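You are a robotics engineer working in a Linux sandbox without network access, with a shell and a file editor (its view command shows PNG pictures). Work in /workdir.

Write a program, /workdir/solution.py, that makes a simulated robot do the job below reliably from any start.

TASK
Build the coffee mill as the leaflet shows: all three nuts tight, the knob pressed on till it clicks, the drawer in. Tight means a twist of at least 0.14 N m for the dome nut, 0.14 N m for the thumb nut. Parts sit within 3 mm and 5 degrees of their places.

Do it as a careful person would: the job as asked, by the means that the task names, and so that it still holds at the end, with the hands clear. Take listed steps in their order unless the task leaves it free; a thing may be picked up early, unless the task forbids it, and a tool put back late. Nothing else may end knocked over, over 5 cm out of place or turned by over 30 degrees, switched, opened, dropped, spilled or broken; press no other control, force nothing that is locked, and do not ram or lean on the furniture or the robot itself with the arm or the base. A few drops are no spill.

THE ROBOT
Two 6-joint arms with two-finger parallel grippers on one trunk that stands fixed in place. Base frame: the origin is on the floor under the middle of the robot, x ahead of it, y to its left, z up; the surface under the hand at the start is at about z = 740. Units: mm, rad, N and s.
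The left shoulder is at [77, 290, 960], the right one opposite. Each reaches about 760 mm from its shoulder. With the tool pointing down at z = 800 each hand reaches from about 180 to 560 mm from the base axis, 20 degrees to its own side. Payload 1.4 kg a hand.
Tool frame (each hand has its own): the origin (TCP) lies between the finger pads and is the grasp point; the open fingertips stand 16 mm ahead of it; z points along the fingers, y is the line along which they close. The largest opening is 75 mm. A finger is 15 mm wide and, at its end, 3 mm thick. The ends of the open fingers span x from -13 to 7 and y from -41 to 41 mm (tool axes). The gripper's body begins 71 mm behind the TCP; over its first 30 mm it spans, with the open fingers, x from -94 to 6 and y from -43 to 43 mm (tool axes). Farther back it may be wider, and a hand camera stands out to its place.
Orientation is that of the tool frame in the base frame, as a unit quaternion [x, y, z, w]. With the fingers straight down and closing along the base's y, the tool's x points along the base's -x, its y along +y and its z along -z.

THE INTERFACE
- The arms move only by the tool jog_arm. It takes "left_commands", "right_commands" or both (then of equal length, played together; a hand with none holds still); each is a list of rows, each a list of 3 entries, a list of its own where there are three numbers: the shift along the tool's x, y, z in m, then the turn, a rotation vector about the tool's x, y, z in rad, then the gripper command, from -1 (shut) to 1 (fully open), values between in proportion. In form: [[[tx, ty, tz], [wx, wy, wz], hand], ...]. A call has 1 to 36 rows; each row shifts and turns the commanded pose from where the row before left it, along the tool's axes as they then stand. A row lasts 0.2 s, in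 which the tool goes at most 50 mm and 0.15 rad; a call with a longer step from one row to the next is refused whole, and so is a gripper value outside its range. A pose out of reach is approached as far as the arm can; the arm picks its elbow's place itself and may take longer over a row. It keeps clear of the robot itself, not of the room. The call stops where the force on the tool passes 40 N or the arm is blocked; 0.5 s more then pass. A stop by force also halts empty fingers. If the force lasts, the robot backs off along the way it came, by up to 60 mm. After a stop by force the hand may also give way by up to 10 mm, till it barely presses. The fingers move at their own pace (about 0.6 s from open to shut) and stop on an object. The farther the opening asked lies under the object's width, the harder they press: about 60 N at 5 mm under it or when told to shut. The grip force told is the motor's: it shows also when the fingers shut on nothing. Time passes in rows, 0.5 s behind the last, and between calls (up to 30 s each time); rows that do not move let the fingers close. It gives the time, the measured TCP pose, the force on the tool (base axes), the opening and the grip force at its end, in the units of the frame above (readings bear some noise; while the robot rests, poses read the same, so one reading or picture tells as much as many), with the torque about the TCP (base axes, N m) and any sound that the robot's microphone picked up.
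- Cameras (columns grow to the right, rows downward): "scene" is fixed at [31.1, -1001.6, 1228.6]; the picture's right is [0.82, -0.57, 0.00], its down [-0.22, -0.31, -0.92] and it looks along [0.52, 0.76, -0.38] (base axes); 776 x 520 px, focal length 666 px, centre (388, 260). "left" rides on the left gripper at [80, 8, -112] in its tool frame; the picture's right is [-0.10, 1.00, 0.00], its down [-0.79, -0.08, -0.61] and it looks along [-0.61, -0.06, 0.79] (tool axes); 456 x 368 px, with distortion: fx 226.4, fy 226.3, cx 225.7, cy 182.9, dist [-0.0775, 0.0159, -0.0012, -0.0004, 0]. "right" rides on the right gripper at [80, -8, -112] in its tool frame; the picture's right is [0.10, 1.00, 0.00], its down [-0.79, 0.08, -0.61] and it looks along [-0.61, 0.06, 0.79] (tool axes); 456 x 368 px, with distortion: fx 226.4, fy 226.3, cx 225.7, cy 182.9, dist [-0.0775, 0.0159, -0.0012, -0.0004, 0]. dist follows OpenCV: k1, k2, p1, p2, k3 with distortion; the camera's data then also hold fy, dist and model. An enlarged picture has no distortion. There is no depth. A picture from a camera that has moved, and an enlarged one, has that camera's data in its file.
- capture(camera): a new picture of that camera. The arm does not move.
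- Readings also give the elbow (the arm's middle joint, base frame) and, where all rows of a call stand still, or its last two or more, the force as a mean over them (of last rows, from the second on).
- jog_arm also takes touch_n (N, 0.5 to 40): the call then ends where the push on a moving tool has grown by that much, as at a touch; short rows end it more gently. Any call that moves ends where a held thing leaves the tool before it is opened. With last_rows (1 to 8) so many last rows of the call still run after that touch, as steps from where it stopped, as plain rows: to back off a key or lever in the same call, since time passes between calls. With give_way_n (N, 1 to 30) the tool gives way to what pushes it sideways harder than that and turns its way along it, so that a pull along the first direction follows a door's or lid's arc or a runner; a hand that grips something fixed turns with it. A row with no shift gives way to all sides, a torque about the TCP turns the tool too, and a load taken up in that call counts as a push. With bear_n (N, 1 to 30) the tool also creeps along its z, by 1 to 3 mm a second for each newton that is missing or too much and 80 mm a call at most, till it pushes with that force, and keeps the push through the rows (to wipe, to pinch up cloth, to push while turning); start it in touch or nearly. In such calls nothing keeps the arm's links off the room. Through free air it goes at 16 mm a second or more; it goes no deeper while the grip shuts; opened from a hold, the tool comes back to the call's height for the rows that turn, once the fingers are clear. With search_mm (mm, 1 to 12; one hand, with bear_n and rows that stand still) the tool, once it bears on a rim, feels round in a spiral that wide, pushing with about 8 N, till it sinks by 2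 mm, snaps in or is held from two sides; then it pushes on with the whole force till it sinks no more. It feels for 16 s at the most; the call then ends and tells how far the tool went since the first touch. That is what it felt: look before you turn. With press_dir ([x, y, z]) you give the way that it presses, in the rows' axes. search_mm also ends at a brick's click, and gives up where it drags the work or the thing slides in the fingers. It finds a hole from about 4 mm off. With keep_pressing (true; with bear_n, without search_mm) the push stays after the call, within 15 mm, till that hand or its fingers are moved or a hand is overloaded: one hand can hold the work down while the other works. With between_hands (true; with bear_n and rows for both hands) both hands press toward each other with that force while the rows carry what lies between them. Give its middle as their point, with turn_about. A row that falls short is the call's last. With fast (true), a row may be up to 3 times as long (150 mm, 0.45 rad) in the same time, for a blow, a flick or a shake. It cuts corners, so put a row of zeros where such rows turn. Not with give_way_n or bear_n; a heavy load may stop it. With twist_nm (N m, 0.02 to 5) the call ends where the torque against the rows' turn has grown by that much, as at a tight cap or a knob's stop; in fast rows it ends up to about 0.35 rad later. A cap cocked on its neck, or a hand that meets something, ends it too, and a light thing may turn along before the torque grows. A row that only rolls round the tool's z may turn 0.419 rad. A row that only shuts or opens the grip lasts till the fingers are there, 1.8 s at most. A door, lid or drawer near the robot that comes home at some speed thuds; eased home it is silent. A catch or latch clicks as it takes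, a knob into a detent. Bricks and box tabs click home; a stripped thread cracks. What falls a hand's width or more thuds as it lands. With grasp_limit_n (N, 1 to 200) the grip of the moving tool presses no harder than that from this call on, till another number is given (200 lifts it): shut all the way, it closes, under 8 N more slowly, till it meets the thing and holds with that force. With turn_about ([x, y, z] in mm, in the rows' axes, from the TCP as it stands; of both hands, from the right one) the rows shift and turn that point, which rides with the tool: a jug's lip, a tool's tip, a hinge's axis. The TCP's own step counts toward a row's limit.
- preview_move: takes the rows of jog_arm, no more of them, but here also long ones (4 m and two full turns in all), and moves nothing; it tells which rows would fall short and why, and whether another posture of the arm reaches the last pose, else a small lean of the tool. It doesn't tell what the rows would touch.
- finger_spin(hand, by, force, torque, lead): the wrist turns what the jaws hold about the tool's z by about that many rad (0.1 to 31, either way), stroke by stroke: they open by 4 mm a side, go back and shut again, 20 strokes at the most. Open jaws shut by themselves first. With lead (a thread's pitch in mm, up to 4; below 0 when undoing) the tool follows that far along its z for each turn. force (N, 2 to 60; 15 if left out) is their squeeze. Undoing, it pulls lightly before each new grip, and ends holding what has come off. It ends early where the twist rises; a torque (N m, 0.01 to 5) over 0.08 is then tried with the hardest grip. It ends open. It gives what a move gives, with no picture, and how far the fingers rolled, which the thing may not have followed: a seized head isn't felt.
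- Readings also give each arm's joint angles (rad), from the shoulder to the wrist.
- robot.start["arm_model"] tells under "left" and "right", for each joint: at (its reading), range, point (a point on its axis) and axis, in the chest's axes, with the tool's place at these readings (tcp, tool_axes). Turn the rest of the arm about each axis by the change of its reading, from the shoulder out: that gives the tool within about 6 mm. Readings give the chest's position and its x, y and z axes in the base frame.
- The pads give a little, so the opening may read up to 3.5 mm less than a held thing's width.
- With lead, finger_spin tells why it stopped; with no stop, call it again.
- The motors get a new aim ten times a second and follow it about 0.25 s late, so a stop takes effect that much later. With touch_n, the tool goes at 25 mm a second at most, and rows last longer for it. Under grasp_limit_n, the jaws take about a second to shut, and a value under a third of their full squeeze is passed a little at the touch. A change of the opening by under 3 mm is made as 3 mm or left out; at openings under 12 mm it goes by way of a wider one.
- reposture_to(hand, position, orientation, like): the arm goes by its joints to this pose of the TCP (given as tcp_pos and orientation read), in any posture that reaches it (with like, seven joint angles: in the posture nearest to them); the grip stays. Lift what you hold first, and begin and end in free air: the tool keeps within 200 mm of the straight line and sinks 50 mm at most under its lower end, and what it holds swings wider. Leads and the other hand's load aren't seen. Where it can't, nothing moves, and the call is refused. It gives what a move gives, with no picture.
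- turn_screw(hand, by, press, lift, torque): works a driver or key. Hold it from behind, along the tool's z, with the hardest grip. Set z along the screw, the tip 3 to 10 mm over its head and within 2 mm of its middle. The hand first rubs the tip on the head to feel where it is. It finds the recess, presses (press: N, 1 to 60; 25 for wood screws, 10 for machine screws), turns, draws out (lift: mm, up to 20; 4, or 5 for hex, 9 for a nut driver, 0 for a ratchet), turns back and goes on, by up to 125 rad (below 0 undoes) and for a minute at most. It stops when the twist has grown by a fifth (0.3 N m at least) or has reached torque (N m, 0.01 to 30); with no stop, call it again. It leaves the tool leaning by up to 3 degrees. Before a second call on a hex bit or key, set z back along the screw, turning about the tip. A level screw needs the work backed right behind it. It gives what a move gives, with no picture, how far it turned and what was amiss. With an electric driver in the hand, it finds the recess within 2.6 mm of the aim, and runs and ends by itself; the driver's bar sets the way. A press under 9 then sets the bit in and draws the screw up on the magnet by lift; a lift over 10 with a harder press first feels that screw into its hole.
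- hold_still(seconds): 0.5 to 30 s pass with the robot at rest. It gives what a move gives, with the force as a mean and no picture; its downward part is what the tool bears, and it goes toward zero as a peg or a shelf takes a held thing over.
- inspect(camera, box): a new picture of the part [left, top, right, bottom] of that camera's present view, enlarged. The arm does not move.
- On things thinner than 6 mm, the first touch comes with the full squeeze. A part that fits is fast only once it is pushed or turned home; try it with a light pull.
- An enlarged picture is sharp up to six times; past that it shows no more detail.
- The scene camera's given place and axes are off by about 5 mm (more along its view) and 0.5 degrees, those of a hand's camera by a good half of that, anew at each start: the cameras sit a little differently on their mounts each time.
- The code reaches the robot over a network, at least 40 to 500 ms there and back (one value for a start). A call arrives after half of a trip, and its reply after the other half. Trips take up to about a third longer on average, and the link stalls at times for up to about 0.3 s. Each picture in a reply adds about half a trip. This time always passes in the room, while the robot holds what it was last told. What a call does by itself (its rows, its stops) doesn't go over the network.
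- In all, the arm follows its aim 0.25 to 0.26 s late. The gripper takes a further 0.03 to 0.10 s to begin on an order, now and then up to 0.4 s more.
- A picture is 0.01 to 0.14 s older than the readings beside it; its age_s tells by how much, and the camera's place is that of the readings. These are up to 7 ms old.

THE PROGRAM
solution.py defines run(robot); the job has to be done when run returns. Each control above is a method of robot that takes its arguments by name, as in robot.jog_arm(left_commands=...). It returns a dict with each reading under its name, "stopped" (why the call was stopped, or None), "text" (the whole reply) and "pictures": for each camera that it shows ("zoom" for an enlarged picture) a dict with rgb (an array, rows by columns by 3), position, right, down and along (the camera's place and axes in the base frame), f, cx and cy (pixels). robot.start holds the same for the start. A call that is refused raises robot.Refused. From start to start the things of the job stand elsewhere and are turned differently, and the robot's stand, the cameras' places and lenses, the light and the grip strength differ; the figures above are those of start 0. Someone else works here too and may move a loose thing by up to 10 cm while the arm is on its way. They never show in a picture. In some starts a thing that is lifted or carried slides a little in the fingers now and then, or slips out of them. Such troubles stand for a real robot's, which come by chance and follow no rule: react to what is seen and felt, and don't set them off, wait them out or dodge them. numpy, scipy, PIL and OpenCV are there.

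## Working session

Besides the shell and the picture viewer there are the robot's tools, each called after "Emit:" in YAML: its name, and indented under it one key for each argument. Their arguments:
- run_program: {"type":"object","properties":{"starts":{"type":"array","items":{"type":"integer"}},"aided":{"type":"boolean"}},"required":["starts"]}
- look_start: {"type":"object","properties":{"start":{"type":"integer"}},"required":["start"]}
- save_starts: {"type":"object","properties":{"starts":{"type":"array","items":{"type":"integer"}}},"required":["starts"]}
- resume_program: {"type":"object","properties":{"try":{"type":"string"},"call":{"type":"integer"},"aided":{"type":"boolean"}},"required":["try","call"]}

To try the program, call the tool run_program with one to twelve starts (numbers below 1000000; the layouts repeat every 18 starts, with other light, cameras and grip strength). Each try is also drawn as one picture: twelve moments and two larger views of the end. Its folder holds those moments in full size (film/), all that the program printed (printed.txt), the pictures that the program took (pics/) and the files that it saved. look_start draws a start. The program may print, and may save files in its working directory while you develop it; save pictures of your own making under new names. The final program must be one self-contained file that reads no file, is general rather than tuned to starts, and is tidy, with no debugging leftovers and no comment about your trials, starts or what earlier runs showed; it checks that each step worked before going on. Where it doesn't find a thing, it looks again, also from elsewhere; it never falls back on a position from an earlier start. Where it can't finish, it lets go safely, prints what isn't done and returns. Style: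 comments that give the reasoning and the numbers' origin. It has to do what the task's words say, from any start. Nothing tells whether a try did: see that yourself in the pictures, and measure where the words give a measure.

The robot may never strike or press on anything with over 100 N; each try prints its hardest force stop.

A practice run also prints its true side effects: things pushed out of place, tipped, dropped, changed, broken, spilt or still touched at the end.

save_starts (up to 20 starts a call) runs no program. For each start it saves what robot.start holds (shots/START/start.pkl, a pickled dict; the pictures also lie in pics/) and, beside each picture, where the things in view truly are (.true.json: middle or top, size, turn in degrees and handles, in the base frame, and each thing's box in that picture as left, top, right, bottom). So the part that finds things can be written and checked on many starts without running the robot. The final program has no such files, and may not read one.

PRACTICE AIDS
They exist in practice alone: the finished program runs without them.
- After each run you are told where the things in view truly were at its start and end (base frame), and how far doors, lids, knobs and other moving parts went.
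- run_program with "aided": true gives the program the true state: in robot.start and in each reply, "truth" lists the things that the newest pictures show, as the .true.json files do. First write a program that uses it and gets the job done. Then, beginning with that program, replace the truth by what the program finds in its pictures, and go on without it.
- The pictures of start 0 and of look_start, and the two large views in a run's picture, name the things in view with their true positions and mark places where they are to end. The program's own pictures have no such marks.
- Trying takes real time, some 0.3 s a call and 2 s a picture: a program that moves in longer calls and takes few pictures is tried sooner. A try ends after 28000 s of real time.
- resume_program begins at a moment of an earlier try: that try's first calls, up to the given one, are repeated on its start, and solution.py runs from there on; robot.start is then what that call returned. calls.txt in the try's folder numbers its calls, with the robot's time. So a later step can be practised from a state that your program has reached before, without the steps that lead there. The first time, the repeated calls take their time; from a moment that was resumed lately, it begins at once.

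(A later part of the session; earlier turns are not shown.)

```bash
cd /workdir && cat src/26_parts.py src/30_arm.py
```

```text
# ---------------------------------------------------------------------------------------------
# The mill's parts and the gripper. All sizes were measured in enlarged pictures, in mm. A part's
# origin is at its foot and on its axis, and its z points up as in the finished mill.
# ---------------------------------------------------------------------------------------------

TOP = 88.0                          # of the box; its drawer opens towards -y
FLOOR = 12.5                        # of the drawer's opening
DEPTH = 116.0                       # of the drawer, behind its panel
STUDS = [(54.2, 54.2), (-54.2, -54.2)]
EARS = [(76.7, 0), (-76.7, 0)]          # the holes in the hopper's arms
PIN = (85, 0)                       # on the crank, for the knob
FORWARD = rot(EX * np.pi / 2).T     # lays a turned body along -y

SHAPES = {
    "box": Shape(("brown", block(74, 74, (3.2, FLOOR))), ("brown", block(69.8, 69.8, (FLOOR, 78.5))),
                 ("brown", block(73, 73, (78.5, TOP))),
                 *[("steel", rod(3, TOP, 104, at)) for at in STUDS],
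                 lines=[circle(20, TOP), rectangle(51.2, [-69.8], (FLOOR + 0.1, 51)),
                        rectangle(40.5, [-69.8], (55.4, 72.8))]),
    "spindle": Shape(("dark", rod(3, 0, 7.2)), ("dark", turned((14.7, 7.2), (7, 31.3))),
                     ("steel", rod(4.9, 31.3, 120.6)), ("steel", rod(4.3, 120.6, 128.5)),
                     ("steel", turned((2.9, 128.5), (2.9, 133.7), (2.1, 134.5)))),
    "ring burr": Shape(("dark", rod(19.2, 0, 20.8)), ("dark", rod(27, 20.8, 23.8)),
                       ("dark", turned((19.6, 23.8), (19.6, 31.5), (18.6, 33))),
                       lines=[circle(16, 33)]),
    "hopper": Shape(("red", rod(26, 4, 14)), ("red", turned((26, 14), (42.6, 36), (42.6, 44.6))),
                    ("red", rod(10.1, 32.5, 63)), ("red", block(70, 10, (2, 7))),
                    *[("red", rod(11.8, 0, 8, at)) for at in EARS],
                    lines=[circle(39.6, 44.6), circle(5.5, 63),
                           *[circle(3.7, 8, at) for at in EARS]]),
    "thumb nut": Shape(("brass", rod(10.9, 0.8, 11)), lines=[circle(10.5, 12), circle(3.4, 12)]),
    "lid": Shape(("brass", rod(44.1, 0, 1.7)), ("brass", rod(15.5, 5.7, 16)),
                 lines=[circle(10.6, 16)]),
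    "sleeve": Shape(("black", rod(8.9, 0, 12)), lines=[circle(5.8, 11.8)]),
    "setting ring": Shape(("steel", rod(17.2, 0.7, 7.3)), lines=[circle(16.6, 8), circle(5.65, 7.3)]),
    "crank": Shape(("black", block(10.9, 10.9, (0, 7.8))), ("black", block((10.9, 77), 6, (1, 7.2))),
                   ("black", rod(10.6, 0, 8.2, PIN)), ("steel", rod(2.9, 8.2, 24, PIN)),
                   lines=[rectangle(3.9, 3.9, [7.8])]),
    "dome nut": Shape(("steel", rod(10.9, 0.8, 9.6)), ("steel", turned((9, 11), (6.6, 16), (1, 18)))),
    "knob": Shape(("wood", rod(9.1, 0, 18)),
                  ("wood", turned((9.1, 18), (15, 23), (15, 33.5), (13, 36.5), (6.5, 39)))),
    "drawer": Shape(("wood", block(49.4, (0, DEPTH), (0, 35.2))), ("brown", block(55.2, (-8, 0), (1.2, 41))),
                    ("steel", rod(8.8, 18, 28, (0, 21.5)) @ FORWARD),
                    ("steel", rod(5, 8, 18, (0, 21.5)) @ FORWARD),
                    lines=[rectangle(45.8, (3.6, DEPTH - 3.6), [35.2])]),
    "stand": Shape(("wood", rod(28, 0, 12)), lines=[circle(4, 12)]),
    # Details of the box and of the spindle that are measured by themselves.
    "front": Shape(("brass", block(40.5, (-71, -70.8), (55.4, 72.8))),
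                   lines=[rectangle(51.2, [-70.8], (FLOOR + 1, 51))]),
    "studs": Shape(*[("steel", rod(3, TOP + 1, 104, at)) for at in STUDS]),
    "stud": Shape(("steel", rod(2.9, 96.5, 104))),
    "square": Shape(("steel", np.vstack([block(3.6, 3.6, (120.6, 126)), block(3, 3, [128.5])])),
                    ("steel", turned((2.9, 128.5), (2.9, 133.7), (2.1, 134.5)))),
}

# The robot's platform, its post and the columns of its arms, in the base frame.
TRUNK = Shape(("black", block((-200, 170), 430, (790, 865))), ("black", rod(70, 865, 1600, (-47, 0))),
              *[("black", rod(60, 865, 1010, (60, y))) for y in (300, -300)])
TIP = 16.0                          # the fingertips stand so far ahead of the TCP


@lru_cache(maxsize=None)
def gripper(opening, whole=False):
    """The hand in its tool frame, whole with the camera. The fingers are triangles that widen away from the camera."""
    inner = opening / 2
    levels = [block((back, 6), (inner, inner + thick), [z]) for back, thick, z in
              [(-6, 3, TIP), (-31, 8, -12), (-58, 15, -33), (-96, 21, -47), (-96, 24, -71)]]
    fingers = [np.vstack(levels[k:k + 2]) * [1, side, 1] for k in range(4) for side in (1, -1)]
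    body = [block((-96, 7), 46, (-95, -60)), block((-78, -10), 34, (-210, -95))]
    camera = [block((68, 102), 24, (-140, -98)), block((-10, 68), 20, (-140, -120))]
    return Shape(*[("black", corners) for corners in fingers + body + whole * camera])


def fingertips(opening):
    """The fingers' ends exactly as the hand camera sees them; only their outer edges count."""
    end = np.vstack([block(5.75, (0.05, 2.9), [15.5]), block((-27.5, 5.75), [0.05], [-12.5]),
                     [[5.75, 7.9, -12.5], [-27.5, 5.9, -12.5]]]) + [0, opening / 2, 0]
    shape = Shape(("black", end), ("black", end * [1, -1, 1]))
    real = np.any(shape.ends[..., 2] > 0, 1)
    shape.ends, shape.sides, shape.sharp = shape.ends[real], shape.sides[real], ~real[real]
    return shape


# ---------------------------------------------------------------------------------------------
# The arms
# ---------------------------------------------------------------------------------------------

class Chain:
    """An arm's kinematics as the robot tells them: a turning base, three joints that bend in one
    plane, a wrist that swings sideways, and the roll."""

    JOINTS = [0, 1, 3, 4, 5, 6]     # the third of the seven listed joints is locked

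    def __init__(self, start, side):
        model = start["arm_model"][side]
        chest = np.array(start["chest position"])
        self.zero = np.array(model["at"])[self.JOINTS]
        self.low, self.high = np.array(model["range"])[self.JOINTS].T
        self.pivots = np.array(model["point"])[self.JOINTS] + chest
        self.axes = unit(np.array(model["axis"])[self.JOINTS])
        self.tool = pose(model["tcp"] + chest,
                         Rotation.from_matrix(np.transpose(model["tool_axes"])).as_matrix())
        self.twists = np.zeros((6, 4, 4))
        self.twists[:, :3, :3] = np.cross(np.eye(3), self.axes[:, None])
        self.twists[:, :3, 3] = np.cross(self.pivots, self.axes)
        self.base = self.pivots[0]
        self.sense = np.sign(self.axes[0, 2])       # which way the base joint counts
        along = np.linalg.lstsq(np.c_[self.axes[5], -self.axes[4]],
                                self.pivots[4] - self.pivots[5], rcond=None)[0][0]
        self.wrist = apply(inv(self.tool), self.pivots[5] + along * self.axes[5])  # last two meet
        self.shoulder = np.array([norm((self.pivots[1] - self.base)[:2]), self.pivots[1, 2]])
        self.lengths = norm(np.diff([*self.pivots[1:4], apply(self.tool, self.wrist)], axis=0))
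        self.origin = np.zeros(6)
        self.origin = self.zero - self.solve(self.tool)

    def links(self, q):
        """How the base and each link have moved (7 poses), for one set of angles or an array."""
        angles = (q - self.zero)[..., None, None]
        steps = (np.eye(4) + np.sin(angles) * self.twists
                 + (1 - np.cos(angles)) * (self.twists @ self.twists))
        links = [np.broadcast_to(np.eye(4), steps[..., 0, :, :].shape)]
        for j in range(6):
            links.append(links[-1] @ steps[..., j, :, :])
        return np.stack(links, -3)

    def frames(self, q):
        """The tool's pose, and each joint's axis and pivot."""
        links = self.links(q)
        R, t = links[..., :6, :3, :3], links[..., :6, :3, 3]
        return (links[..., 6, :, :] @ self.tool, np.einsum("...ij,...j->...i", R, self.axes),
                np.einsum("...ij,...j->...i", R, self.pivots) + t)

    def forward(self, q):
        return self.links(q)[..., 6, :, :] @ self.tool

    def jacobian(self, q):
        T, axes, pivots = self.frames(q)
        return lever(axes, pivots, T[:3, 3])

    def solve(self, T):
        """Joint angles, elbow up, for a pose or an array of poses; NaN where out of reach."""
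        wrist = T[..., :3, :3] @ self.wrist + T[..., :3, 3]
        flat = wrist[..., :2] - self.base[:2]
        yaw = np.arctan2(flat[..., 1], flat[..., 0])
        out = np.stack([np.cos(yaw), np.sin(yaw), 0 * yaw], -1)
        left = np.cross(EZ, out)
        x, z = T[..., :3, 0], T[..., :3, 2]
        lean = np.arctan2(np.sum(z * out, -1), -z[..., 2])
        swing = np.arcsin(np.clip(np.sum(z * left, -1), -1, 1))
        back = -out * np.cos(lean)[..., None] - EZ * np.sin(lean)[..., None]
        roll = np.arctan2(np.sum(np.cross(back, x) * z, -1), np.sum(back * x, -1))
        upper, fore, last = self.lengths
        r = norm(flat) - self.shoulder[0] - last * np.sin(lean)
        h = wrist[..., 2] - self.shoulder[1] + last * np.cos(lean)
        span = np.hypot(r, h)
        with np.errstate(invalid="ignore"):
            bend = np.arccos((span ** 2 - upper ** 2 - fore ** 2) / (2 * upper * fore))
        stoop = np.arctan2(r, h) - np.arctan2(fore * np.sin(bend), upper + fore * np.cos(bend))
        return self.origin + np.stack([self.sense * yaw, stoop, bend, np.pi - lean - stoop - bend,
                                       -self.sense * swing, self.sense * roll], -1)

    def margin(self, q):
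        """How far the joints are from their stops. With the elbow within 0.38 rad of straight, the
        hand wanders by centimetres from its readings, so that counts as a stop."""
        room = np.minimum(q - self.low, self.high - q)
        room[..., 2] = np.minimum(room[..., 2], q[..., 2] - self.origin[2] - 0.38)
        room[..., 1] = np.minimum(room[..., 1], q[..., 1] + 0.65)      # or the hand meets the shoulder
        return np.nan_to_num(room.min(-1), nan=-1.0)


class Drift:
    """Learns how the hand's true pose differs from its readings: a Gaussian process over joint
    offsets, sag, backlash and a crooked base, with a smooth rest. The sizes of these terms were
    measured with the hand cameras."""

    OFFSETS = np.array([0.003, 0.01, 0.003, 0.04, 0.03, 0.04])      # rad
    SAG = np.array([0, 0.0016, 0, 0.025, 0.026, 0])                 # rad per N m of a 1 kg hand
    BACKLASH = np.array([0.0023, 0.0008, 0, 0.0002, 0.0003, 0.0012])
    REST = np.diag(np.square([0.35] * 3 + [0.001] * 3))
    NOISE = np.diag(np.square([0.2] * 3 + [0.0007] * 3))

    def __init__(self, chain):
        self.chain = chain
        self.samples = []
        self.weights = None

    def features(self, q, slack):
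        """The usual error of the tool's pose, and its change for one sigma of each unknown."""
        T, axes, pivots = self.chain.frames(q)
        tcp = T[:3, 3]
        J = lever(axes, pivots, tcp)
        torques = np.sum(axes * np.cross(apply(T, (-40, 0, -120)) - pivots, -9.81e-3 * EZ), -1)
        usual = torques * self.SAG - slack * self.BACKLASH
        return J @ usual, np.hstack([
            J * self.OFFSETS, J * torques * self.SAG / 3, J * slack * (self.BACKLASH / 4 + 0.0003),
            np.eye(6)[:, :3] * [10, 2.5, 2.5], lever(np.eye(3), pivots[0], tcp) * [0.004, 0.017, 0.008],
            lever(T[:3, :3].T, tcp, tcp) * 0.004, np.vstack([T[:3, :3], np.zeros((3, 3))]) * 0.4])

    def nearness(self, a, b):
        return np.exp(-np.sum((a[:, None] - b[None]) ** 2, -1) / (2 * 0.35 ** 2))

    def covariance(self, qs, features):
        stacked = np.vstack(features)
        return (stacked @ stacked.T + np.kron(self.nearness(qs, qs), self.REST)
                + np.kron(np.eye(len(qs)), self.NOISE))

    def learn(self, q, slack, error, covariance):
        usual, features = self.features(q, slack)
        self.samples.append((q, features, error - usual, covariance))
        if len(self.samples) > 50:          # keep the wide-ranging first ones and the latest
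            del self.samples[12]
        qs, features, errors, covariances = zip(*self.samples)
        self.qs = np.array(qs)
        gains = np.linalg.solve(self.covariance(self.qs, features) + block_diag(*covariances),
                                np.concatenate(errors))
        self.weights = np.vstack(features).T @ gains
        self.rests = gains.reshape(-1, 6) @ self.REST

    def error(self, q, slack):
        usual, features = self.features(q, slack)
        if self.weights is None:
            return usual
        return usual + features @ self.weights + self.nearness(q[None], self.qs)[0] @ self.rests


class Arm:
    """One arm, moved to true poses in spite of its soft joints.

    Each joint sticks until its command is a friction band ahead of it. So commands are led by that
    band in the direction each joint has to go. The robot takes only relative rows, so the command
    it holds is tracked here, and corrected, like the band, by how far the joints really went.
    The joints' figures were measured by moving them to and fro, with and without a load."""

    BAND = np.array([0.006, 0.021, 0.017, 0.014, 0.015, 0.017])     # rad, typical lag of each joint
    SCATTER = np.array([0.003, 0.006, 0.006, 0.004, 0.003, 0.004])  # rad, from stick and slip
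    STIFFNESS = np.array([80, 80, 70, 10, 10, 10]) * 1000.0         # N mm per rad
    PULSE = np.array([1.0, 1.0, 1.0, 1.7, 1.7, 1.7])    # extra height of a pulse for each rad to go
    OPEN = 75.0
    load_point = np.zeros(3)        # where the load acts, in the tool's frame

    def __init__(self, robot, side):
        self.robot, self.side = robot, side
        self.chain = Chain(robot.start, side)
        self.drift = Drift(self.chain)
        self.slack = np.zeros(6)        # the side each joint's backlash is on, -1 to 1
        self.opening = self.OPEN        # as commanded, in mm
        self.read(robot.start)
        self.command = self.q.copy()
        self.lift = np.zeros(6)         # what is added to the command to bear the load
        self.band = self.BAND.copy()
        self.breakaway = 1.2 * np.c_[self.BAND, self.BAND]          # backwards, forwards
        self.doubt = np.array([np.diag([b / 2, b / 6]) ** 2 for b in self.BAND])    # command, band
        self.mount = inv(self.told) @ View(robot.start["pictures"][side]).given     # of the camera
        self.bias = np.zeros(6)         # what the last picture adds to the drift, here and now
        self.held = None                # the thing in the fingers
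        self.hold = None                # its pose in the tool's frame
        self.grasp = None               # how it was taken
        self.gripped = 0.0              # the opening when the fingers had closed on it
        self.load = 0.0                 # N that the arm bears, or below 0 presses down with

    def read(self, reply):
        def value(name):
            return reply[f"{self.side}_{name}"]

        self.reply = reply
        self.q = np.array(value("joint angles"))[Chain.JOINTS]
        told = pose(value("tcp_pos"), Rotation.from_quat(value("orientation")).as_matrix())
        # Angles and pose are both rounded, so each counts by the size of its steps.
        scale = 1 / np.array([0.15] * 3 + [0.002] * 3)
        self.q += np.linalg.lstsq(
            np.vstack([self.chain.jacobian(self.q) * scale[:, None], np.eye(6) / 0.002]),
            np.r_[change_between(self.chain.forward(self.q), told) * scale, np.zeros(6)], None)[0]
        self.told = self.chain.forward(self.q)
        self.width = value("grip_width")
        self.force, self.torque = np.array(value("wrist_force")), np.array(value("wrist_torque"))

    @property
    def T(self):
        """The tool's true pose."""
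        return self.true_pose(self.q)

    def true_pose(self, q):
        return nudged(self.chain.forward(q), self.drift.error(q, self.slack) + self.bias)

    def angles(self, T, margin=0.02):
        """The joint readings at which the tool truly stands at T."""
        q = self.chain.solve(T)
        if np.isnan(q).any():
            q = self.chain.solve(shifted(T, 15 * unit(self.chain.pivots[1] - T[:3, 3])))
        for _ in range(3):
            if np.isnan(q).any():
                break
            q = q + np.linalg.solve(self.chain.jacobian(q), change_between(self.true_pose(q), T))
        if self.chain.margin(q) < margin:
            raise Trouble(f"a pose is out of the {self.side} arm's reach")
        return q

    def reaches(self, T):
        """Whether the tool truly gets to T, with something to spare for a correction."""
        try:
            self.angles(T, 0.06)
        except Trouble:
            return False
        return True

    def body(self, q):
        """The links and the hand, roughly."""
        T, _, pivots = self.chain.frames(q)
        links = [np.vstack(pivots[k:k + 2, None] + block(52, 52, 52)) for k in (1, 2, 3)]
        hand = [apply(T, corners) for corners in gripper(self.OPEN, True).solids]
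        return Shape(*[("black", corners) for corners in links + hand])

    def bones(self, q):
        """Points along the middle of the upper arm, the forearm, the wrist and the hand (4 x 8)."""
        T, _, pivots = self.chain.frames(q)
        joints = np.array([*pivots[1:4], apply(T, self.chain.wrist), T[:3, 3]])
        return np.linspace(joints[:-1], joints[1:], 8, axis=1)

    def levers(self, q, point):
        """How a point of the tool, given in its frame, moves with each joint (3 x 6)."""
        T, axes, pivots = self.chain.frames(q)
        return lever(axes, pivots, apply(T, point))[:3]

    def lift_at(self, q):
        return self.load * self.levers(q, self.load_point)[2] / self.STIFFNESS

    def lost_track(self):
        """After a stop the command is only known to be nearby."""
        self.command, self.lift = self.q.copy(), np.zeros(6)
        self.doubt[:, 0, 0] = (1.5 * self.BAND) ** 2
        self.doubt[:, 0, 1] = self.doubt[:, 1, 0] = 0

    def rows(self, commands, pace):
        """Rows through the joint commands, split where a step would be over the limits."""
        q = self.command + self.lift
        rows, at = [], self.chain.forward(q)
        grip = float(np.clip(2 * self.opening / self.OPEN - 1, -1, 1))
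        for goal in commands:
            whole = inv(at) @ self.chain.forward(goal)
            count = int(max(norm(whole[:3, 3]) / 45, norm(rotvec(whole[:3, :3])) / 0.135) / pace) + 1
            for part in np.linspace(q, goal, count + 1)[1:]:
                to = self.chain.forward(part)
                step = inv(at) @ to
                rows.append([(step[:3, 3] / 1000).tolist(), rotvec(step[:3, :3]).tolist(), grip])
                at = to
            q = goal
        return rows

    def play(self, commands, free=True, surely=False, **options):
        """Command the joints through a list of angles; gives why the robot stopped, or None.

        With free, the arm should touch nothing, so its lag tells of the command and the band.
        With surely, it is so far from all things that even an unlikely lag is believed."""
        lifts = np.array([self.lift_at(q) for q in commands])
        commands = np.clip(commands + lifts, self.chain.low + 0.002, self.chain.high - 0.002) - lifts
        rows, start = self.rows(commands + lifts, 3 if options.get("fast") else 1), self.q
        for first in range(0, len(rows), 36):
            self.read(self.robot.jog_arm(**{f"{self.side}_commands": rows[first:first + 36]},
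                                         **options))
            if self.reply["stopped"]:
                break
        expected, way = start, np.zeros(6)
        for command in commands:
            step = np.clip(expected, command - self.band, command + self.band) - expected
            expected, way = expected + step, np.where(step != 0, np.sign(step), way)
        moved = self.q - start
        far = np.abs(commands - start).max(0) > 2.5 * self.band + 0.01
        self.slack = np.where(far, way, np.clip(self.slack + moved / 0.0015, -1, 1))
        self.lift = lifts[-1]
        if self.reply["stopped"] or "out of reach" in self.reply["text"]:
            self.lost_track()
            return self.reply["stopped"] or "out of reach"
        self.doubt[:, 0, 0] += (0.002 * np.abs(commands[-1] - self.command).max()) ** 2 + 0.0004 ** 2
        self.command = commands[-1].copy()
        if free:
            self.learn_lag(commands, expected, way, moved, surely)
        return None

    def learn_lag(self, commands, expected, way, moved, surely):
        """A Kalman filter for each joint on its command and its band."""
        for j in range(6):
            sign = way[j] or (np.sign(moved[j]) if abs(moved[j]) > 0.003 else 0)
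            if not sign:
                continue
            if not way[j]:          # it slipped although its command seemed inside the band
                expected[j] = sign * ((sign * commands[:, j]).max() - self.band[j])
            h, P, surprise = np.array([1.0, -sign]), self.doubt[j], self.q[j] - expected[j]
            if surprise ** 2 > 4 ** 2 * (h @ P @ h + self.SCATTER[j] ** 2):
                if not surely:
                    continue
                P = P + np.diag([surprise ** 2, 0])
            gain = P @ h / (h @ P @ h + self.SCATTER[j] ** 2)
            correction = gain * surprise
            self.command[j] += correction[0]
            self.band[j] = np.clip(self.band[j] + correction[1], *self.BAND[j] * np.array([0.5, 1.6]))
            self.doubt[j] = P - np.outer(gain, h @ P) + np.diag([0, (self.BAND[j] / 80) ** 2])

    def bear(self, load):
        """Take up a weight, or below 0 press down, by degrees: at once it would count as blocked."""
        for self.load in np.linspace(self.load, load, int(abs(load - self.load) / 3) + 2)[1:]:
            stopped = self.play([self.command], False)
        return stopped

    def push(self, force):
        """Press down with a force and let up again, all in one call; gives whether it clicked."""
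        extra = -force * self.levers(self.q, self.load_point)[2] / self.STIFFNESS
        self.play([self.command + part * extra for part in
                   (0.2, 0.4, 0.6, 0.75, 0.9, 1, 1, 1, 1, 0.75, 0.5, 0.25, 0)], False)
        return any(sound in self.reply["text"] for sound in ("click", "snap"))

    def led(self, path):
        """The commands that drag the joints along a path."""
        path = np.array(path)
        ahead = path[np.minimum(np.arange(len(path)) + 1, len(path) - 1)]
        behind = np.vstack([self.q, self.q, path])[:len(path)]
        return path + self.band * np.clip((ahead - behind) / 0.002, -1, 1)

    def follow(self, path, **options):
        """Go along a path of joint angles, one a row, then ease the joints so they don't creep."""
        commands = self.led(path)
        rest = path[-1] + 0.2 * (commands[-1] - path[-1])
        return self.play([*commands, commands[-1], commands[-1], rest], **options)

    def line_to(self, T, speed):
        """Joint angles along a straight line to T, at a speed in mm/s."""
        start = self.T
        change = change_between(start, T)
        count = int(max(norm(change[:3]), 200 * norm(change[3:])) / (0.2 * speed)) + 1
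        return [self.angles(nudged(start, change * (i + 1) / count), 0.0) for i in range(count)]

    def arc_to(self, start, centre, angle, step, lead=0.0):
        """Joint angles for turning from the pose start about a vertical axis, as on a thread."""
        parts = gently(int(abs(angle) / step) + 3)
        return [self.angles(pose(centre + EZ * lead * angle * part / (2 * np.pi), rot(EZ * angle * part))
                            @ shifted(start, -centre), 0.0) for part in parts]

    def sweep_to(self, stations, pace=1.0):
        """Joint angles through the stations, gently started and ended."""
        stations = np.array([self.q, *stations])
        fine = np.vstack([self.q] + [np.linspace(a, b, 9)[1:]
                                     for a, b in zip(stations, stations[1:])])
        poses = self.chain.forward(fine)
        changes = np.array([change_between(a, b) for a, b in zip(poses, poses[1:])])
        # In rows, at a little under the 50 mm and 0.15 rad that a row may take.
        cost = np.r_[0, np.cumsum(np.maximum(norm(changes[:, :3]) / 42,
                                             norm(changes[:, 3:]) / 0.125) + 1e-6)] / pace
        at = gently(int(cost[-1]) + 3) * cost[-1]
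        return np.transpose([np.interp(at, cost, column) for column in fine.T])

    def nudge(self, steps):
        """Move joints by a few mrad. Pulled steadily, a joint breaks loose with a jump of about
        10 mrad; a short pulse past its breakaway lag moves it less."""
        way = np.sign(steps) * (np.abs(steps) > 0.0008)
        index, start = (np.arange(6), (way > 0).astype(int)), self.q
        peak = start + way * (self.breakaway[index] + self.PULSE * np.abs(steps))
        self.play([np.where(way, peak, self.command), np.where(way, start + steps, self.command)], False)
        short = way * (steps - (self.q - start))
        stuck = short > 0.7 * np.abs(steps)
        self.breakaway[index] += np.where(stuck, 0.003, np.clip(0.6 * self.PULSE * short, -0.005, 0.003))
        self.breakaway = np.clip(self.breakaway, 0.3 * self.BAND[:, None], 2.5 * self.BAND[:, None])

    def steps_to(self, point, target):
        """The steps of shoulder and wrist that take a point of the tool to a target nearby."""
        steps, joints = np.zeros(6), [1, 3, 4]
        steps[joints] = np.linalg.solve(self.levers(self.q, point)[:, joints],
                                        target - apply(self.T, point))
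        return steps

    def inch(self, T, point, turn):
        """One nudge towards T: with all joints if the tool is askew by about turn, else with three."""
        askew = norm(change_between(self.T, T)[3:]) > 0.85 * turn
        self.nudge(self.angles(T) - self.q if askew else self.steps_to(point, apply(T, point)))

    def settle(self, T, within=1.2, point=(0, 0, 0), turn=0.018, tries=8):
        """Bring the tool to T, until the given point of it is within so many mm."""
        for _ in range(tries):
            miss = norm(apply(T, point) - apply(self.T, point))
            if miss < within and norm(change_between(self.T, T)[3:]) < turn:
                return True
            if miss > 6:
                self.follow([self.angles(T)], free=False)
                if norm(apply(T, point) - apply(self.T, point)) > 12:       # something is in the way
                    break
            else:
                self.inch(T, point, turn)
        return False

    def creep(self, T, point, turn=0.025, way=-EZ):
        """Bring the tool to T in small steps that keep the given point of it in line with the way."""
        least, stuck = np.inf, 0
        for _ in range(40):
            miss = apply(T, point) - apply(self.T, point)
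            left = miss @ way
            if left < 0.5:
                return True
            if left < least - 0.3:
                least, stuck, breakaway = left, 0, self.breakaway.copy()
            if stuck == 5:
                break
            step = np.interp(norm(miss - left * way), [0.4, 1.2], [2.0, 0.7]) + 0.4 * stuck
            self.inch(shifted(T, -max(left - step, 0) * way), point, turn)
            stuck += 1
        self.breakaway = breakaway          # it wasn't friction that held the joints
        return False
```

```bash
cd /workdir && cat src/40_eyes.py src/50_plan.py
```

```text
# ---------------------------------------------------------------------------------------------
# Looking
# ---------------------------------------------------------------------------------------------

class Eyes:
    """Takes pictures and puts them into the table's frame."""

    def __init__(self, robot):
        self.robot = robot
        self.map = TableMap()
        self.scene = View(robot.start["pictures"]["scene"])
        self.area = self.map.coarse[12:92:2, 16:-16:2].reshape(-1, 3)      # within the arms' reach
        self.mounted = set()        # the arms whose camera's place has been measured

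    def enlarged(self, camera, wide, points, margin=0.0, most=6.0):
        """An enlarged picture round the points, from a camera that hasn't moved since wide."""
        pixels = wide.project(np.reshape(points, (-1, 3)))
        middle = (pixels.min(0) + pixels.max(0)) / 2
        size = np.ptp(pixels, axis=0) + 2 * margin * wide.scale_at(np.mean(points, 0))
        half = wide.size * np.clip((size / wide.size).max(), 1 / most, 1) / 2
        middle = np.clip(middle, half, wide.size - half)
        box = [int(round(v)) for v in (*(middle - half), *(middle + half))]
        view = View(self.robot.inspect(camera=camera, box=box)["pictures"]["zoom"])
        view.T = wide.T @ inv(wide.given) @ view.given
        if wide.blind.any():
            grid = np.stack(np.meshgrid(*(np.arange(0, n + 3, 4) for n in view.size)), -1)
            covered = sample(wide.blind.astype(np.float32),
                             wide.project(view.eye + 100 * view.rays(grid)))
            view.blind = cv2.warpAffine(covered, np.array([[4.0, 0, 0], [0, 4.0, 0]]),
                                        tuple(map(int, view.size))) > 0.5
        return view

    def hidden_by(self, body):
        """The share of the table that the body hides from the scene camera."""
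        return body.hides(np.eye(4), self.area, self.scene.eye).mean()

    def scene_tiles(self, bodies):
        """Enlarged pictures of all of the table that the scene camera sees past the bodies."""
        self.scene.blind[:] = False
        for body in bodies:
            self.scene.cover(body, np.eye(4))
        area = self.area[self.scene.shows(self.scene.project(self.area), 0)]
        pixels = self.scene.project(area)
        cell = np.floor(3 * (pixels - pixels.min(0)) / (np.ptp(pixels, axis=0) + 1)) @ [1, 3]
        return [self.enlarged("scene", self.scene, area[cell == k], 25, 3.5)
                for k in range(9) if np.sum(cell == k) > 20]

    def capture(self, arm):
        view = View(self.robot.capture(camera=arm.side)["pictures"][arm.side])
        self.place(view, arm, arm.T)
        return view

    @staticmethod
    def place(view, arm, tool):
        view.T, view.blind[:] = tool @ arm.mount, False
        view.cover(gripper(round(arm.width)), tool)

    def look(self, arm):
        """A picture from the hand, which also refreshes the knowledge of the hand's true pose."""
        view = self.capture(arm)
        covariance = self.map.locate(view, 6)
        if covariance is None:
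            covariance = self.map.locate(view, 25)
        view.located = covariance is not None
        if view.located:
            if arm.held is None:    # a load bends the arm, and that must not be learnt
                self.teach(arm, view, arm.q, arm.slack, covariance)
            arm.bias = arm.bias + change_between(arm.T, view.T @ inv(arm.mount))
        return view

    @staticmethod
    def teach(arm, view, q, slack, covariance):
        tool = view.T @ inv(arm.mount)
        carry = np.hstack([np.eye(6)[:, :3], lever(np.eye(3), view.eye, tool[:3, 3])])
        arm.drift.learn(q, slack, change_between(arm.chain.forward(q), tool),
                        carry @ covariance @ carry.T)

    def find_mount(self, arm):
        """Measure where the camera sits on the hand, by where it sees the open fingers."""
        wide = self.capture(arm)
        wide.T, wide.blind[:] = arm.mount, False
        view = self.enlarged(arm.side, wide, [[0, 45, 10], [0, -45, 10]], 10)
        T, borne = fit(fingertips(arm.width), np.eye(4), [view], 3 * np.eye(6)[:, :3], 9)
        if borne > 0.75:
            arm.mount = inv(T) @ arm.mount
            self.mounted.add(arm)

    def calibrate(self, tiles, shots):
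        """Find the true poses of the scene camera and of the shots (arm, view, angles, slack).

        Every two pictures must agree on the table's grain. That leaves the shift, turn and scale
        of the whole open, and these follow from the arms' readings."""
        for arm, view, q, slack in shots:
            self.place(view, arm, nudged(arm.chain.forward(q), arm.drift.error(q, slack)))
        views = [self.scene] + [view for _, view, _, _ in shots]
        mounts = [np.eye(4)] + [arm.mount for arm, *_ in shots]
        guesses = [view.T @ inv(mount) for view, mount in zip(views, mounts)]
        doubts = [np.diag(np.square([6.0] * 3 + [0.009] * 3))]     # of the scene camera, as told
        for arm, group in groupby(shots, lambda shot: shot[0]):
            _, _, qs, slacks = zip(*group)
            doubts.append(arm.drift.covariance(
                np.array(qs), [arm.drift.features(*state)[1] for state in zip(qs, slacks)]))
        prior = np.linalg.inv(block_diag(*doubts))
        errors = np.zeros((len(views), 6))

        def camera(k, change=0):
            return nudged(guesses[k], errors[k] + change) @ mounts[k]

        for search in (60, 8):
            grains = [self.map.blend(tiles)[0]] + [self.map.grain_of(view)[0] for view in views[1:]]
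            pairs = []
            for i, j in combinations(range(len(views)), 2):
                in_j, in_i = self.map.match(grains[j], grains[i], search)
                if len(in_i) >= 8:
                    pairs.append((i, j, views[i].project(in_i), views[j].project(in_j)))
            for tolerance in np.geomspace(search, search / 14, 5):
                H, pull = prior.copy(), prior @ errors.ravel()
                for i, j, in_i, in_j in pairs:
                    miss, J = slopes(lambda d: views[j].project(
                        views[i].on_level(in_i, T=camera(i, d[:6])), camera(j, d[6:])) - in_j,
                        np.tile(POSE_STEPS, 2))
                    index = np.r_[6 * i:6 * i + 6, 6 * j:6 * j + 6]
                    square, side = normal_equations(miss, J, tolerance)
                    H[np.ix_(index, index)] += square
                    pull[index] += side
                errors -= np.linalg.solve(H, pull).reshape(-1, 6)
            for k, view in enumerate(views):
                view.T = camera(k)
            for tile in tiles:
                tile.T = self.scene.T @ inv(self.scene.given) @ tile.given
        self.map.survey(tiles + views[1:])
        for arm, view, q, slack in shots:
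            covariance = self.map.locate(view, 4)
            if covariance is not None:
                self.teach(arm, view, q, slack, covariance)


# ---------------------------------------------------------------------------------------------
# Things, grasps, and room to move
# ---------------------------------------------------------------------------------------------

class Thing:
    seat = None                     # its pose on the box, once it lies on that
    home = False                    # whether it was seen to sit as it should
    fallen = False                  # then it may lie any way up

    def __init__(self, name, T=None):
        self.name, self.T = name, T
        self.mistakes = []          # where it was thought to be, but a closer look didn't show it

    @property
    def shape(self):
        return SHAPES[self.name]

    @property
    def middle(self):
        return apply(self.T, self.shape.middle)

    @property
    def upset(self):
        """The entry of UPSET for the way it lies, if it has to be turned over."""
        return next((entry for entry in UPSET.get(self.name, []) if any(entry[0])
                     and resting(self.name, entry[0])[2, :3] @ self.T[2, :3] > 0.99), None)

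    def lay(self, turn=None, yaw=0.0):
        """Its pose if it lay on the table where it is, turned on by yaw."""
        return upright(*self.middle[:2], TABLE, yaw_of(self.T) + yaw) @ resting(self.name, turn)


LYING = {"spindle": 95, "knob": 76}     # these rest on their sides, tipped by so many degrees
# How else a part may come to rest after a fall, as a turn in degrees; and a place where it can be
# pinched along that turn's axis, with its width there.
UPSET = {"ring burr": [((tilt, 0, 0), (0, 0, 22.3), 54) for tilt in (69.5, 180)],
         "thumb nut": [((90, 0, 0), (0, 0, 6), 21.5)],
         "sleeve": [((90, 0, 0), (0, 0, 6), 17.8)],
         "setting ring": [((90, 0, 0), (0, 0, 4), 34)],
         "crank": [((90, 0, 0), (*PIN, 18), 5.8), ((-90, 0, 0), (*PIN, 18), 5.8),
                   ((0, -170, 0), (30, 0, 4), 12)],
         "dome nut": [((tilt, 0, 0), (0, 0, 6), 21.5) for tilt in (90, 124)],
         "knob": [((tilt, 0, 0), (0, 0, 28), 30) for tilt in (0, 180)]}
ALIKE = {"box": 1, "hopper": 2, "crank": 1, "drawer": 1}        # turns that look the same; else round
WEIGHT = {"box": 7.5, "hopper": 2.5, "ring burr": 1.4, "spindle": 0.9, "lid": 1.0, "drawer": 0.8,
          "crank": 0.6, "setting ring": 0.45, "thumb nut": 0.3, "dome nut": 0.35}   # N, as the arm feels them


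@lru_cache(maxsize=None)
def resting(name, turn=None):
    """A part's pose on the plane z = 0, with its middle over the origin; as usual, or so turned."""
    shape, R = SHAPES[name], rot(np.radians(turn or (LYING.get(name, 0), 0, 0)))
    return pose([*-(R @ shape.middle)[:2], -(shape.corners @ R.T)[:, 2].min(initial=0)], R)


def is_round(name, T):
    """Whether a part at T looks the same from all sides."""
    return name not in ALIKE and abs(T[2, 2]) > 0.95


def turns(count):
    return np.array([pose(R=rot(EZ * 2 * np.pi * k / count)) for k in range(count)])


def beside(lane, points):
    """How far points lie outside of what the box sweeps on its way through the poses."""
    local = (points[..., :2] - lane[:, None, :2, 3]) @ lane[:, :2, :2]
    return norm(np.maximum(np.abs(local) - 74, 0)).min(0)


def crowding(lane, points, margin):
    """How far the box on its way comes into a margin round the points, unless it starts that near."""
    return max((np.minimum(margin, beside(lane[:1], points) - 1) - beside(lane, points)).max(), 0)


def lane_to(start, detour, site):
    """Poses for the box: by a detour to the site, and there a turn."""
    corners = [start[:3, 3], start[:3, 3] + detour, site[:3, 3]]
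    turn = wrap(yaw_of(site) - yaw_of(start))
    lane = [upright(*place[:2], TABLE, yaw_of(start)) for a, b in zip(corners, corners[1:])
            for place in np.linspace(a, b, int(norm(b - a) / 12), endpoint=False)]
    return np.array(lane + [site @ pose(R=rot(-EZ * left)) for left in np.linspace(turn, 0, int(abs(turn) / 0.1) + 1)[:-1]]
                    + [site])


class Grasp:
    """A hold on a resting part, round the vertical through a point of the part.

    The fingers reach down to the height low, and lean towards the heading (in degrees)."""

    def __init__(self, name, point, low, towards, lean, width, spare=9.0, cost=0.0, turn=None):
        rest, towards, lean = resting(name, turn), np.radians(towards), np.radians(lean)
        R = hand_axes(towards, lean)
        # This point of the pads has the most pad round it; the finger's corner lies deeper.
        pad = np.array([2 * np.sin(lean), 0, TIP - 3])
        deeper = (6 - abs(pad[0])) * abs(np.sin(lean)) + 3 * np.cos(lean)
        self.T = inv(rest) @ pose([*apply(rest, point)[:2], low + deeper] - R @ pad, R)
        self.name, self.width, self.cost = name, width, cost
        self.opening = min(round(width + 2 * spare), Arm.OPEN)


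def round_grasps(name, low, width, leans=(0, 15, 30, 40, 47), spare=9.0):
    return [Grasp(name, (0, 0, 0), low, 0, lean, width, spare, abs(lean) / 30) for lean in leans]


AXIS = (0, 0, 0)
GRASPS = {
    # One finger in the hole and one outside: the box is too wide for the jaws.
    "box": [Grasp("box", 46.5 * heading(np.radians(side)), TOP - 9, side + way, lean, 53.7,
                  cost=lean / 45)
            for side in (0, 90, 180, 270) for way in (90, -90) for lean in (0, 15, 30, 40, 48)],
    # Slanting towards the lower end, so that the hand slants from above once the part is upright.
    "spindle": [Grasp("spindle", (0, 0, 98), 1.5, towards, lean, 9.8, cost=abs(lean - 42) / 30)
                for towards, leans in ((90, (0, 20, 35, 45)), (-90, (0, 20, 35, 45))) for lean in leans],
    "knob": [Grasp("knob", (0, 0, 28), 7, towards, lean, 30, cost=abs(lean - 42) / 30)
             for towards, leans in ((-90, (0, 20, 35, 45)), (90, (0, 20, 35, 45))) for lean in leans],
    "ring burr": round_grasps("ring burr", 26.5, 39.2, (-15, 0, 20, 35, 45, 53)),
    "hopper": [Grasp("hopper", AXIS, 49, towards, lean, 20.2, cost=lean / 45)
               for towards in range(0, 180, 30) for lean in (0, 15, 30, 45, 55, 62)],
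    "thumb nut": round_grasps("thumb nut", 3.5, 21.5, spare=7),
    "lid": round_grasps("lid", 5, 31),
    "sleeve": round_grasps("sleeve", 2, 17.8),
    "setting ring": round_grasps("setting ring", 1.5, 34),
    "dome nut": round_grasps("dome nut", 3.2, 21.5, spare=7),
    "crank": [Grasp("crank", (30, 0, 0), 1.2, towards, lean, 12, cost=lean / 45)
              for towards in (0, 180) for lean in (0, 15, 30, 45)],
    # By one of the walls; the front one is taken beside its knob.
    "drawer": [Grasp("drawer", (x, y, 0), 23, towards + way, lean, width, 7, cost=lean / 45)
               for x, y, towards, width in [(24, -2.2, 0, 11.6), (-24, -2.2, 0, 11.6), (47.6, 45, 90, 4),
                                            (-47.6, 45, 90, 4), (0, DEPTH - 1.8, 0, 4)]
               for way in (0, 180) for lean in (0, 15, 30, 45)],
}


# For what lies too far out for those, and only to bring it nearer. The spindle is taken askew,
# and swings into line as the fingers close.
ROUGH = {
    "spindle": [Grasp("spindle", (0, 0, z), low, towards + askew, lean, width, 13, 3 + abs(askew) / 20)
                for z, low, width in ((11, 9, 27), (45, 4, 10), (112, 1.5, 10)) for towards in (90, -90)
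                for askew in range(-45, 46, 15) for lean in (40, 47, 50)],
    "crank": [Grasp("crank", (*PIN, 0), 11, towards, lean, 5.8, cost=3)
              for towards in range(0, 360, 30) for lean in (30, 40, 50)],
    "knob": [Grasp("knob", (0, 0, 28), 7, towards + askew, 45, 30, 12, 3 + abs(askew) / 20)
             for towards in (90, -90) for askew in range(-75, 91, 15)],
    "hopper": [Grasp("hopper", AXIS, 51, towards, 67, 20.2, cost=3) for towards in range(0, 180, 30)],
    # The flatter the hand, the higher it has to take hold, or its camera would meet the table.
    **{name: [Grasp(name, AXIS, low, 0, lean, width, cost=3)] for name, low, lean, width in [
        ("ring burr", 28.5, 57.5, 39.2), ("thumb nut", 6.5, 50, 21.5), ("lid", 11, 52, 31),
        ("sleeve", 6.5, 50, 17.8), ("setting ring", 3, 48, 34), ("dome nut", 5, 49, 21.5)]},
}


class Bench:
    """What stands on the table, and where the hands can go between it."""

    ROOMY = 10.0                    # mm; more room than this makes nothing safer

    def __init__(self, arms):
        self.arms = arms
        self.things = []

    def named(self, name):
        return [thing for thing in self.things if thing.name == name]

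    def room(self, shape, T, but=()):
        return min([shape.gap(T, thing.shape, thing.T) for thing in self.things if thing not in but]
                   + [TRUNK.gap(np.eye(4), shape, T)])

    def solids(self, but=(), looking=None, whole=True):
        """The things and the hands, but for the one that is looking, as (shape, pose)."""
        return ([(thing.shape, thing.T) for thing in self.things if thing not in but]
                + [(gripper(round(arm.width), whole), arm.T) for arm in self.arms if arm is not looking])

    def headroom(self, arm, tools):
        """The least room round a hand and its load at each pose, also over the table."""
        others = self.solids([arm.held], arm)
        for tool in tools:
            bodies = [(gripper(round(arm.opening), True), tool)]
            if arm.held:
                bodies.append((arm.held.shape, tool @ arm.hold))
            yield min(min(apply(T, shape.knots)[:, 2].min() - TABLE, TRUNK.gap(np.eye(4), shape, T),
                          *(shape.gap(T, *other) for other in others)) for shape, T in bodies)

    def apart(self, arm, q):
        """How near the middle lines of the two arms come, but for those of the two hands.

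        At about 140 mm the robot holds an arm back, whichever way it is to go."""
        other = self.arms[arm is self.arms[0]]
        gaps = norm(arm.bones(q)[:, :, None, None] - other.bones(other.q))
        return min(gaps[:2].min(), gaps[:, :, :2].min())

    def route(self, arm, goal):
        """Joint stations to the goal. Raising the shoulder lifts the hand over what is in the way."""
        ends = [arm.true_pose(q) for q in (arm.q, goal)]
        rooms = list(self.headroom(arm, ends))
        apart = min(165, self.apart(arm, arm.q) - 3, self.apart(arm, goal) - 3)

        def fine(q):        # only near its ends may the way be as narrow as they are
            tool = arm.true_pose(q)
            need = [room - 2 + max(norm((tool - end)[:3, 3]) - 25, 0) / 6 for room, end in zip(rooms, ends)]
            return (next(self.headroom(arm, [tool])) >= min(15 + 2 * arm.load, *need)
                    and self.apart(arm, q) > apart)

        for lifts in sorted(product((0, 0.06, 0.14, 0.25, 0.45, 0.75), repeat=2), key=sum):
            stations = [arm.q - np.eye(6)[1] * lifts[0], goal - np.eye(6)[1] * lifts[1], goal]
            if all(map(fine, arm.sweep_to(stations, 0.6))):
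                return stations
        return None

    def holds(self, arm, thing, places, grasps, approach):
        """For each grasp that works on the thing at one of the places: its cost and that place.

        The hand has to reach the part there, and also after the shift approach."""
        tools = places[None] @ np.array([grasp.T for grasp in grasps])[:, None]
        before = tools + (pose(approach) - np.eye(4))
        margins = np.minimum(*(arm.chain.margin(arm.chain.solve(T)) for T in (tools, before)))
        # The readings are off by a few degrees, so the joints need that much to spare.
        costs = np.where(margins > 0.07, 0.1 / np.clip(margins, 0.07, 0.35), np.inf)
        costs += 0.1 * np.abs(np.nan_to_num(arm.chain.solve(tools)[..., 5]))
        if places[..., 2, 3].min(initial=np.inf) > TABLE + 40:      # on the mill, the other hand wants to watch
            away = unit((tools[..., :3, 3] - arm.chain.base * [1, -1, 1]) * [1, 1, 0])
            costs += 5 * np.maximum(np.sum(tools[..., :3, 2] * away, -1) - 0.3, 0)
        found = {}
        for grasp, row, poses in zip(grasps, costs, tools):
            hand = gripper(grasp.opening, True)
            best = (np.inf, None)
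            for k in np.argsort(row):
                if row[k] >= best[0]:
                    break
                corners = apply(poses[k], hand.knots)[:, 2] - TABLE
                if corners.min() < -1 or corners[hand.knots[:, 2] < -40].min() < 6:
                    continue
                room = min(self.room(hand, shifted(poses[k], part * approach), [thing])
                           for part in (0, 0.3))
                if room > 1.5 and arm.reaches(poses[k]) and arm.reaches(shifted(poses[k], approach)):
                    cost = row[k] + max(self.ROOMY / room - 1, 0) / 2
                    best = min(best, (cost, places[k]), key=lambda entry: entry[0])
            if best[1] is not None:
                found[grasp] = best
        return found
```

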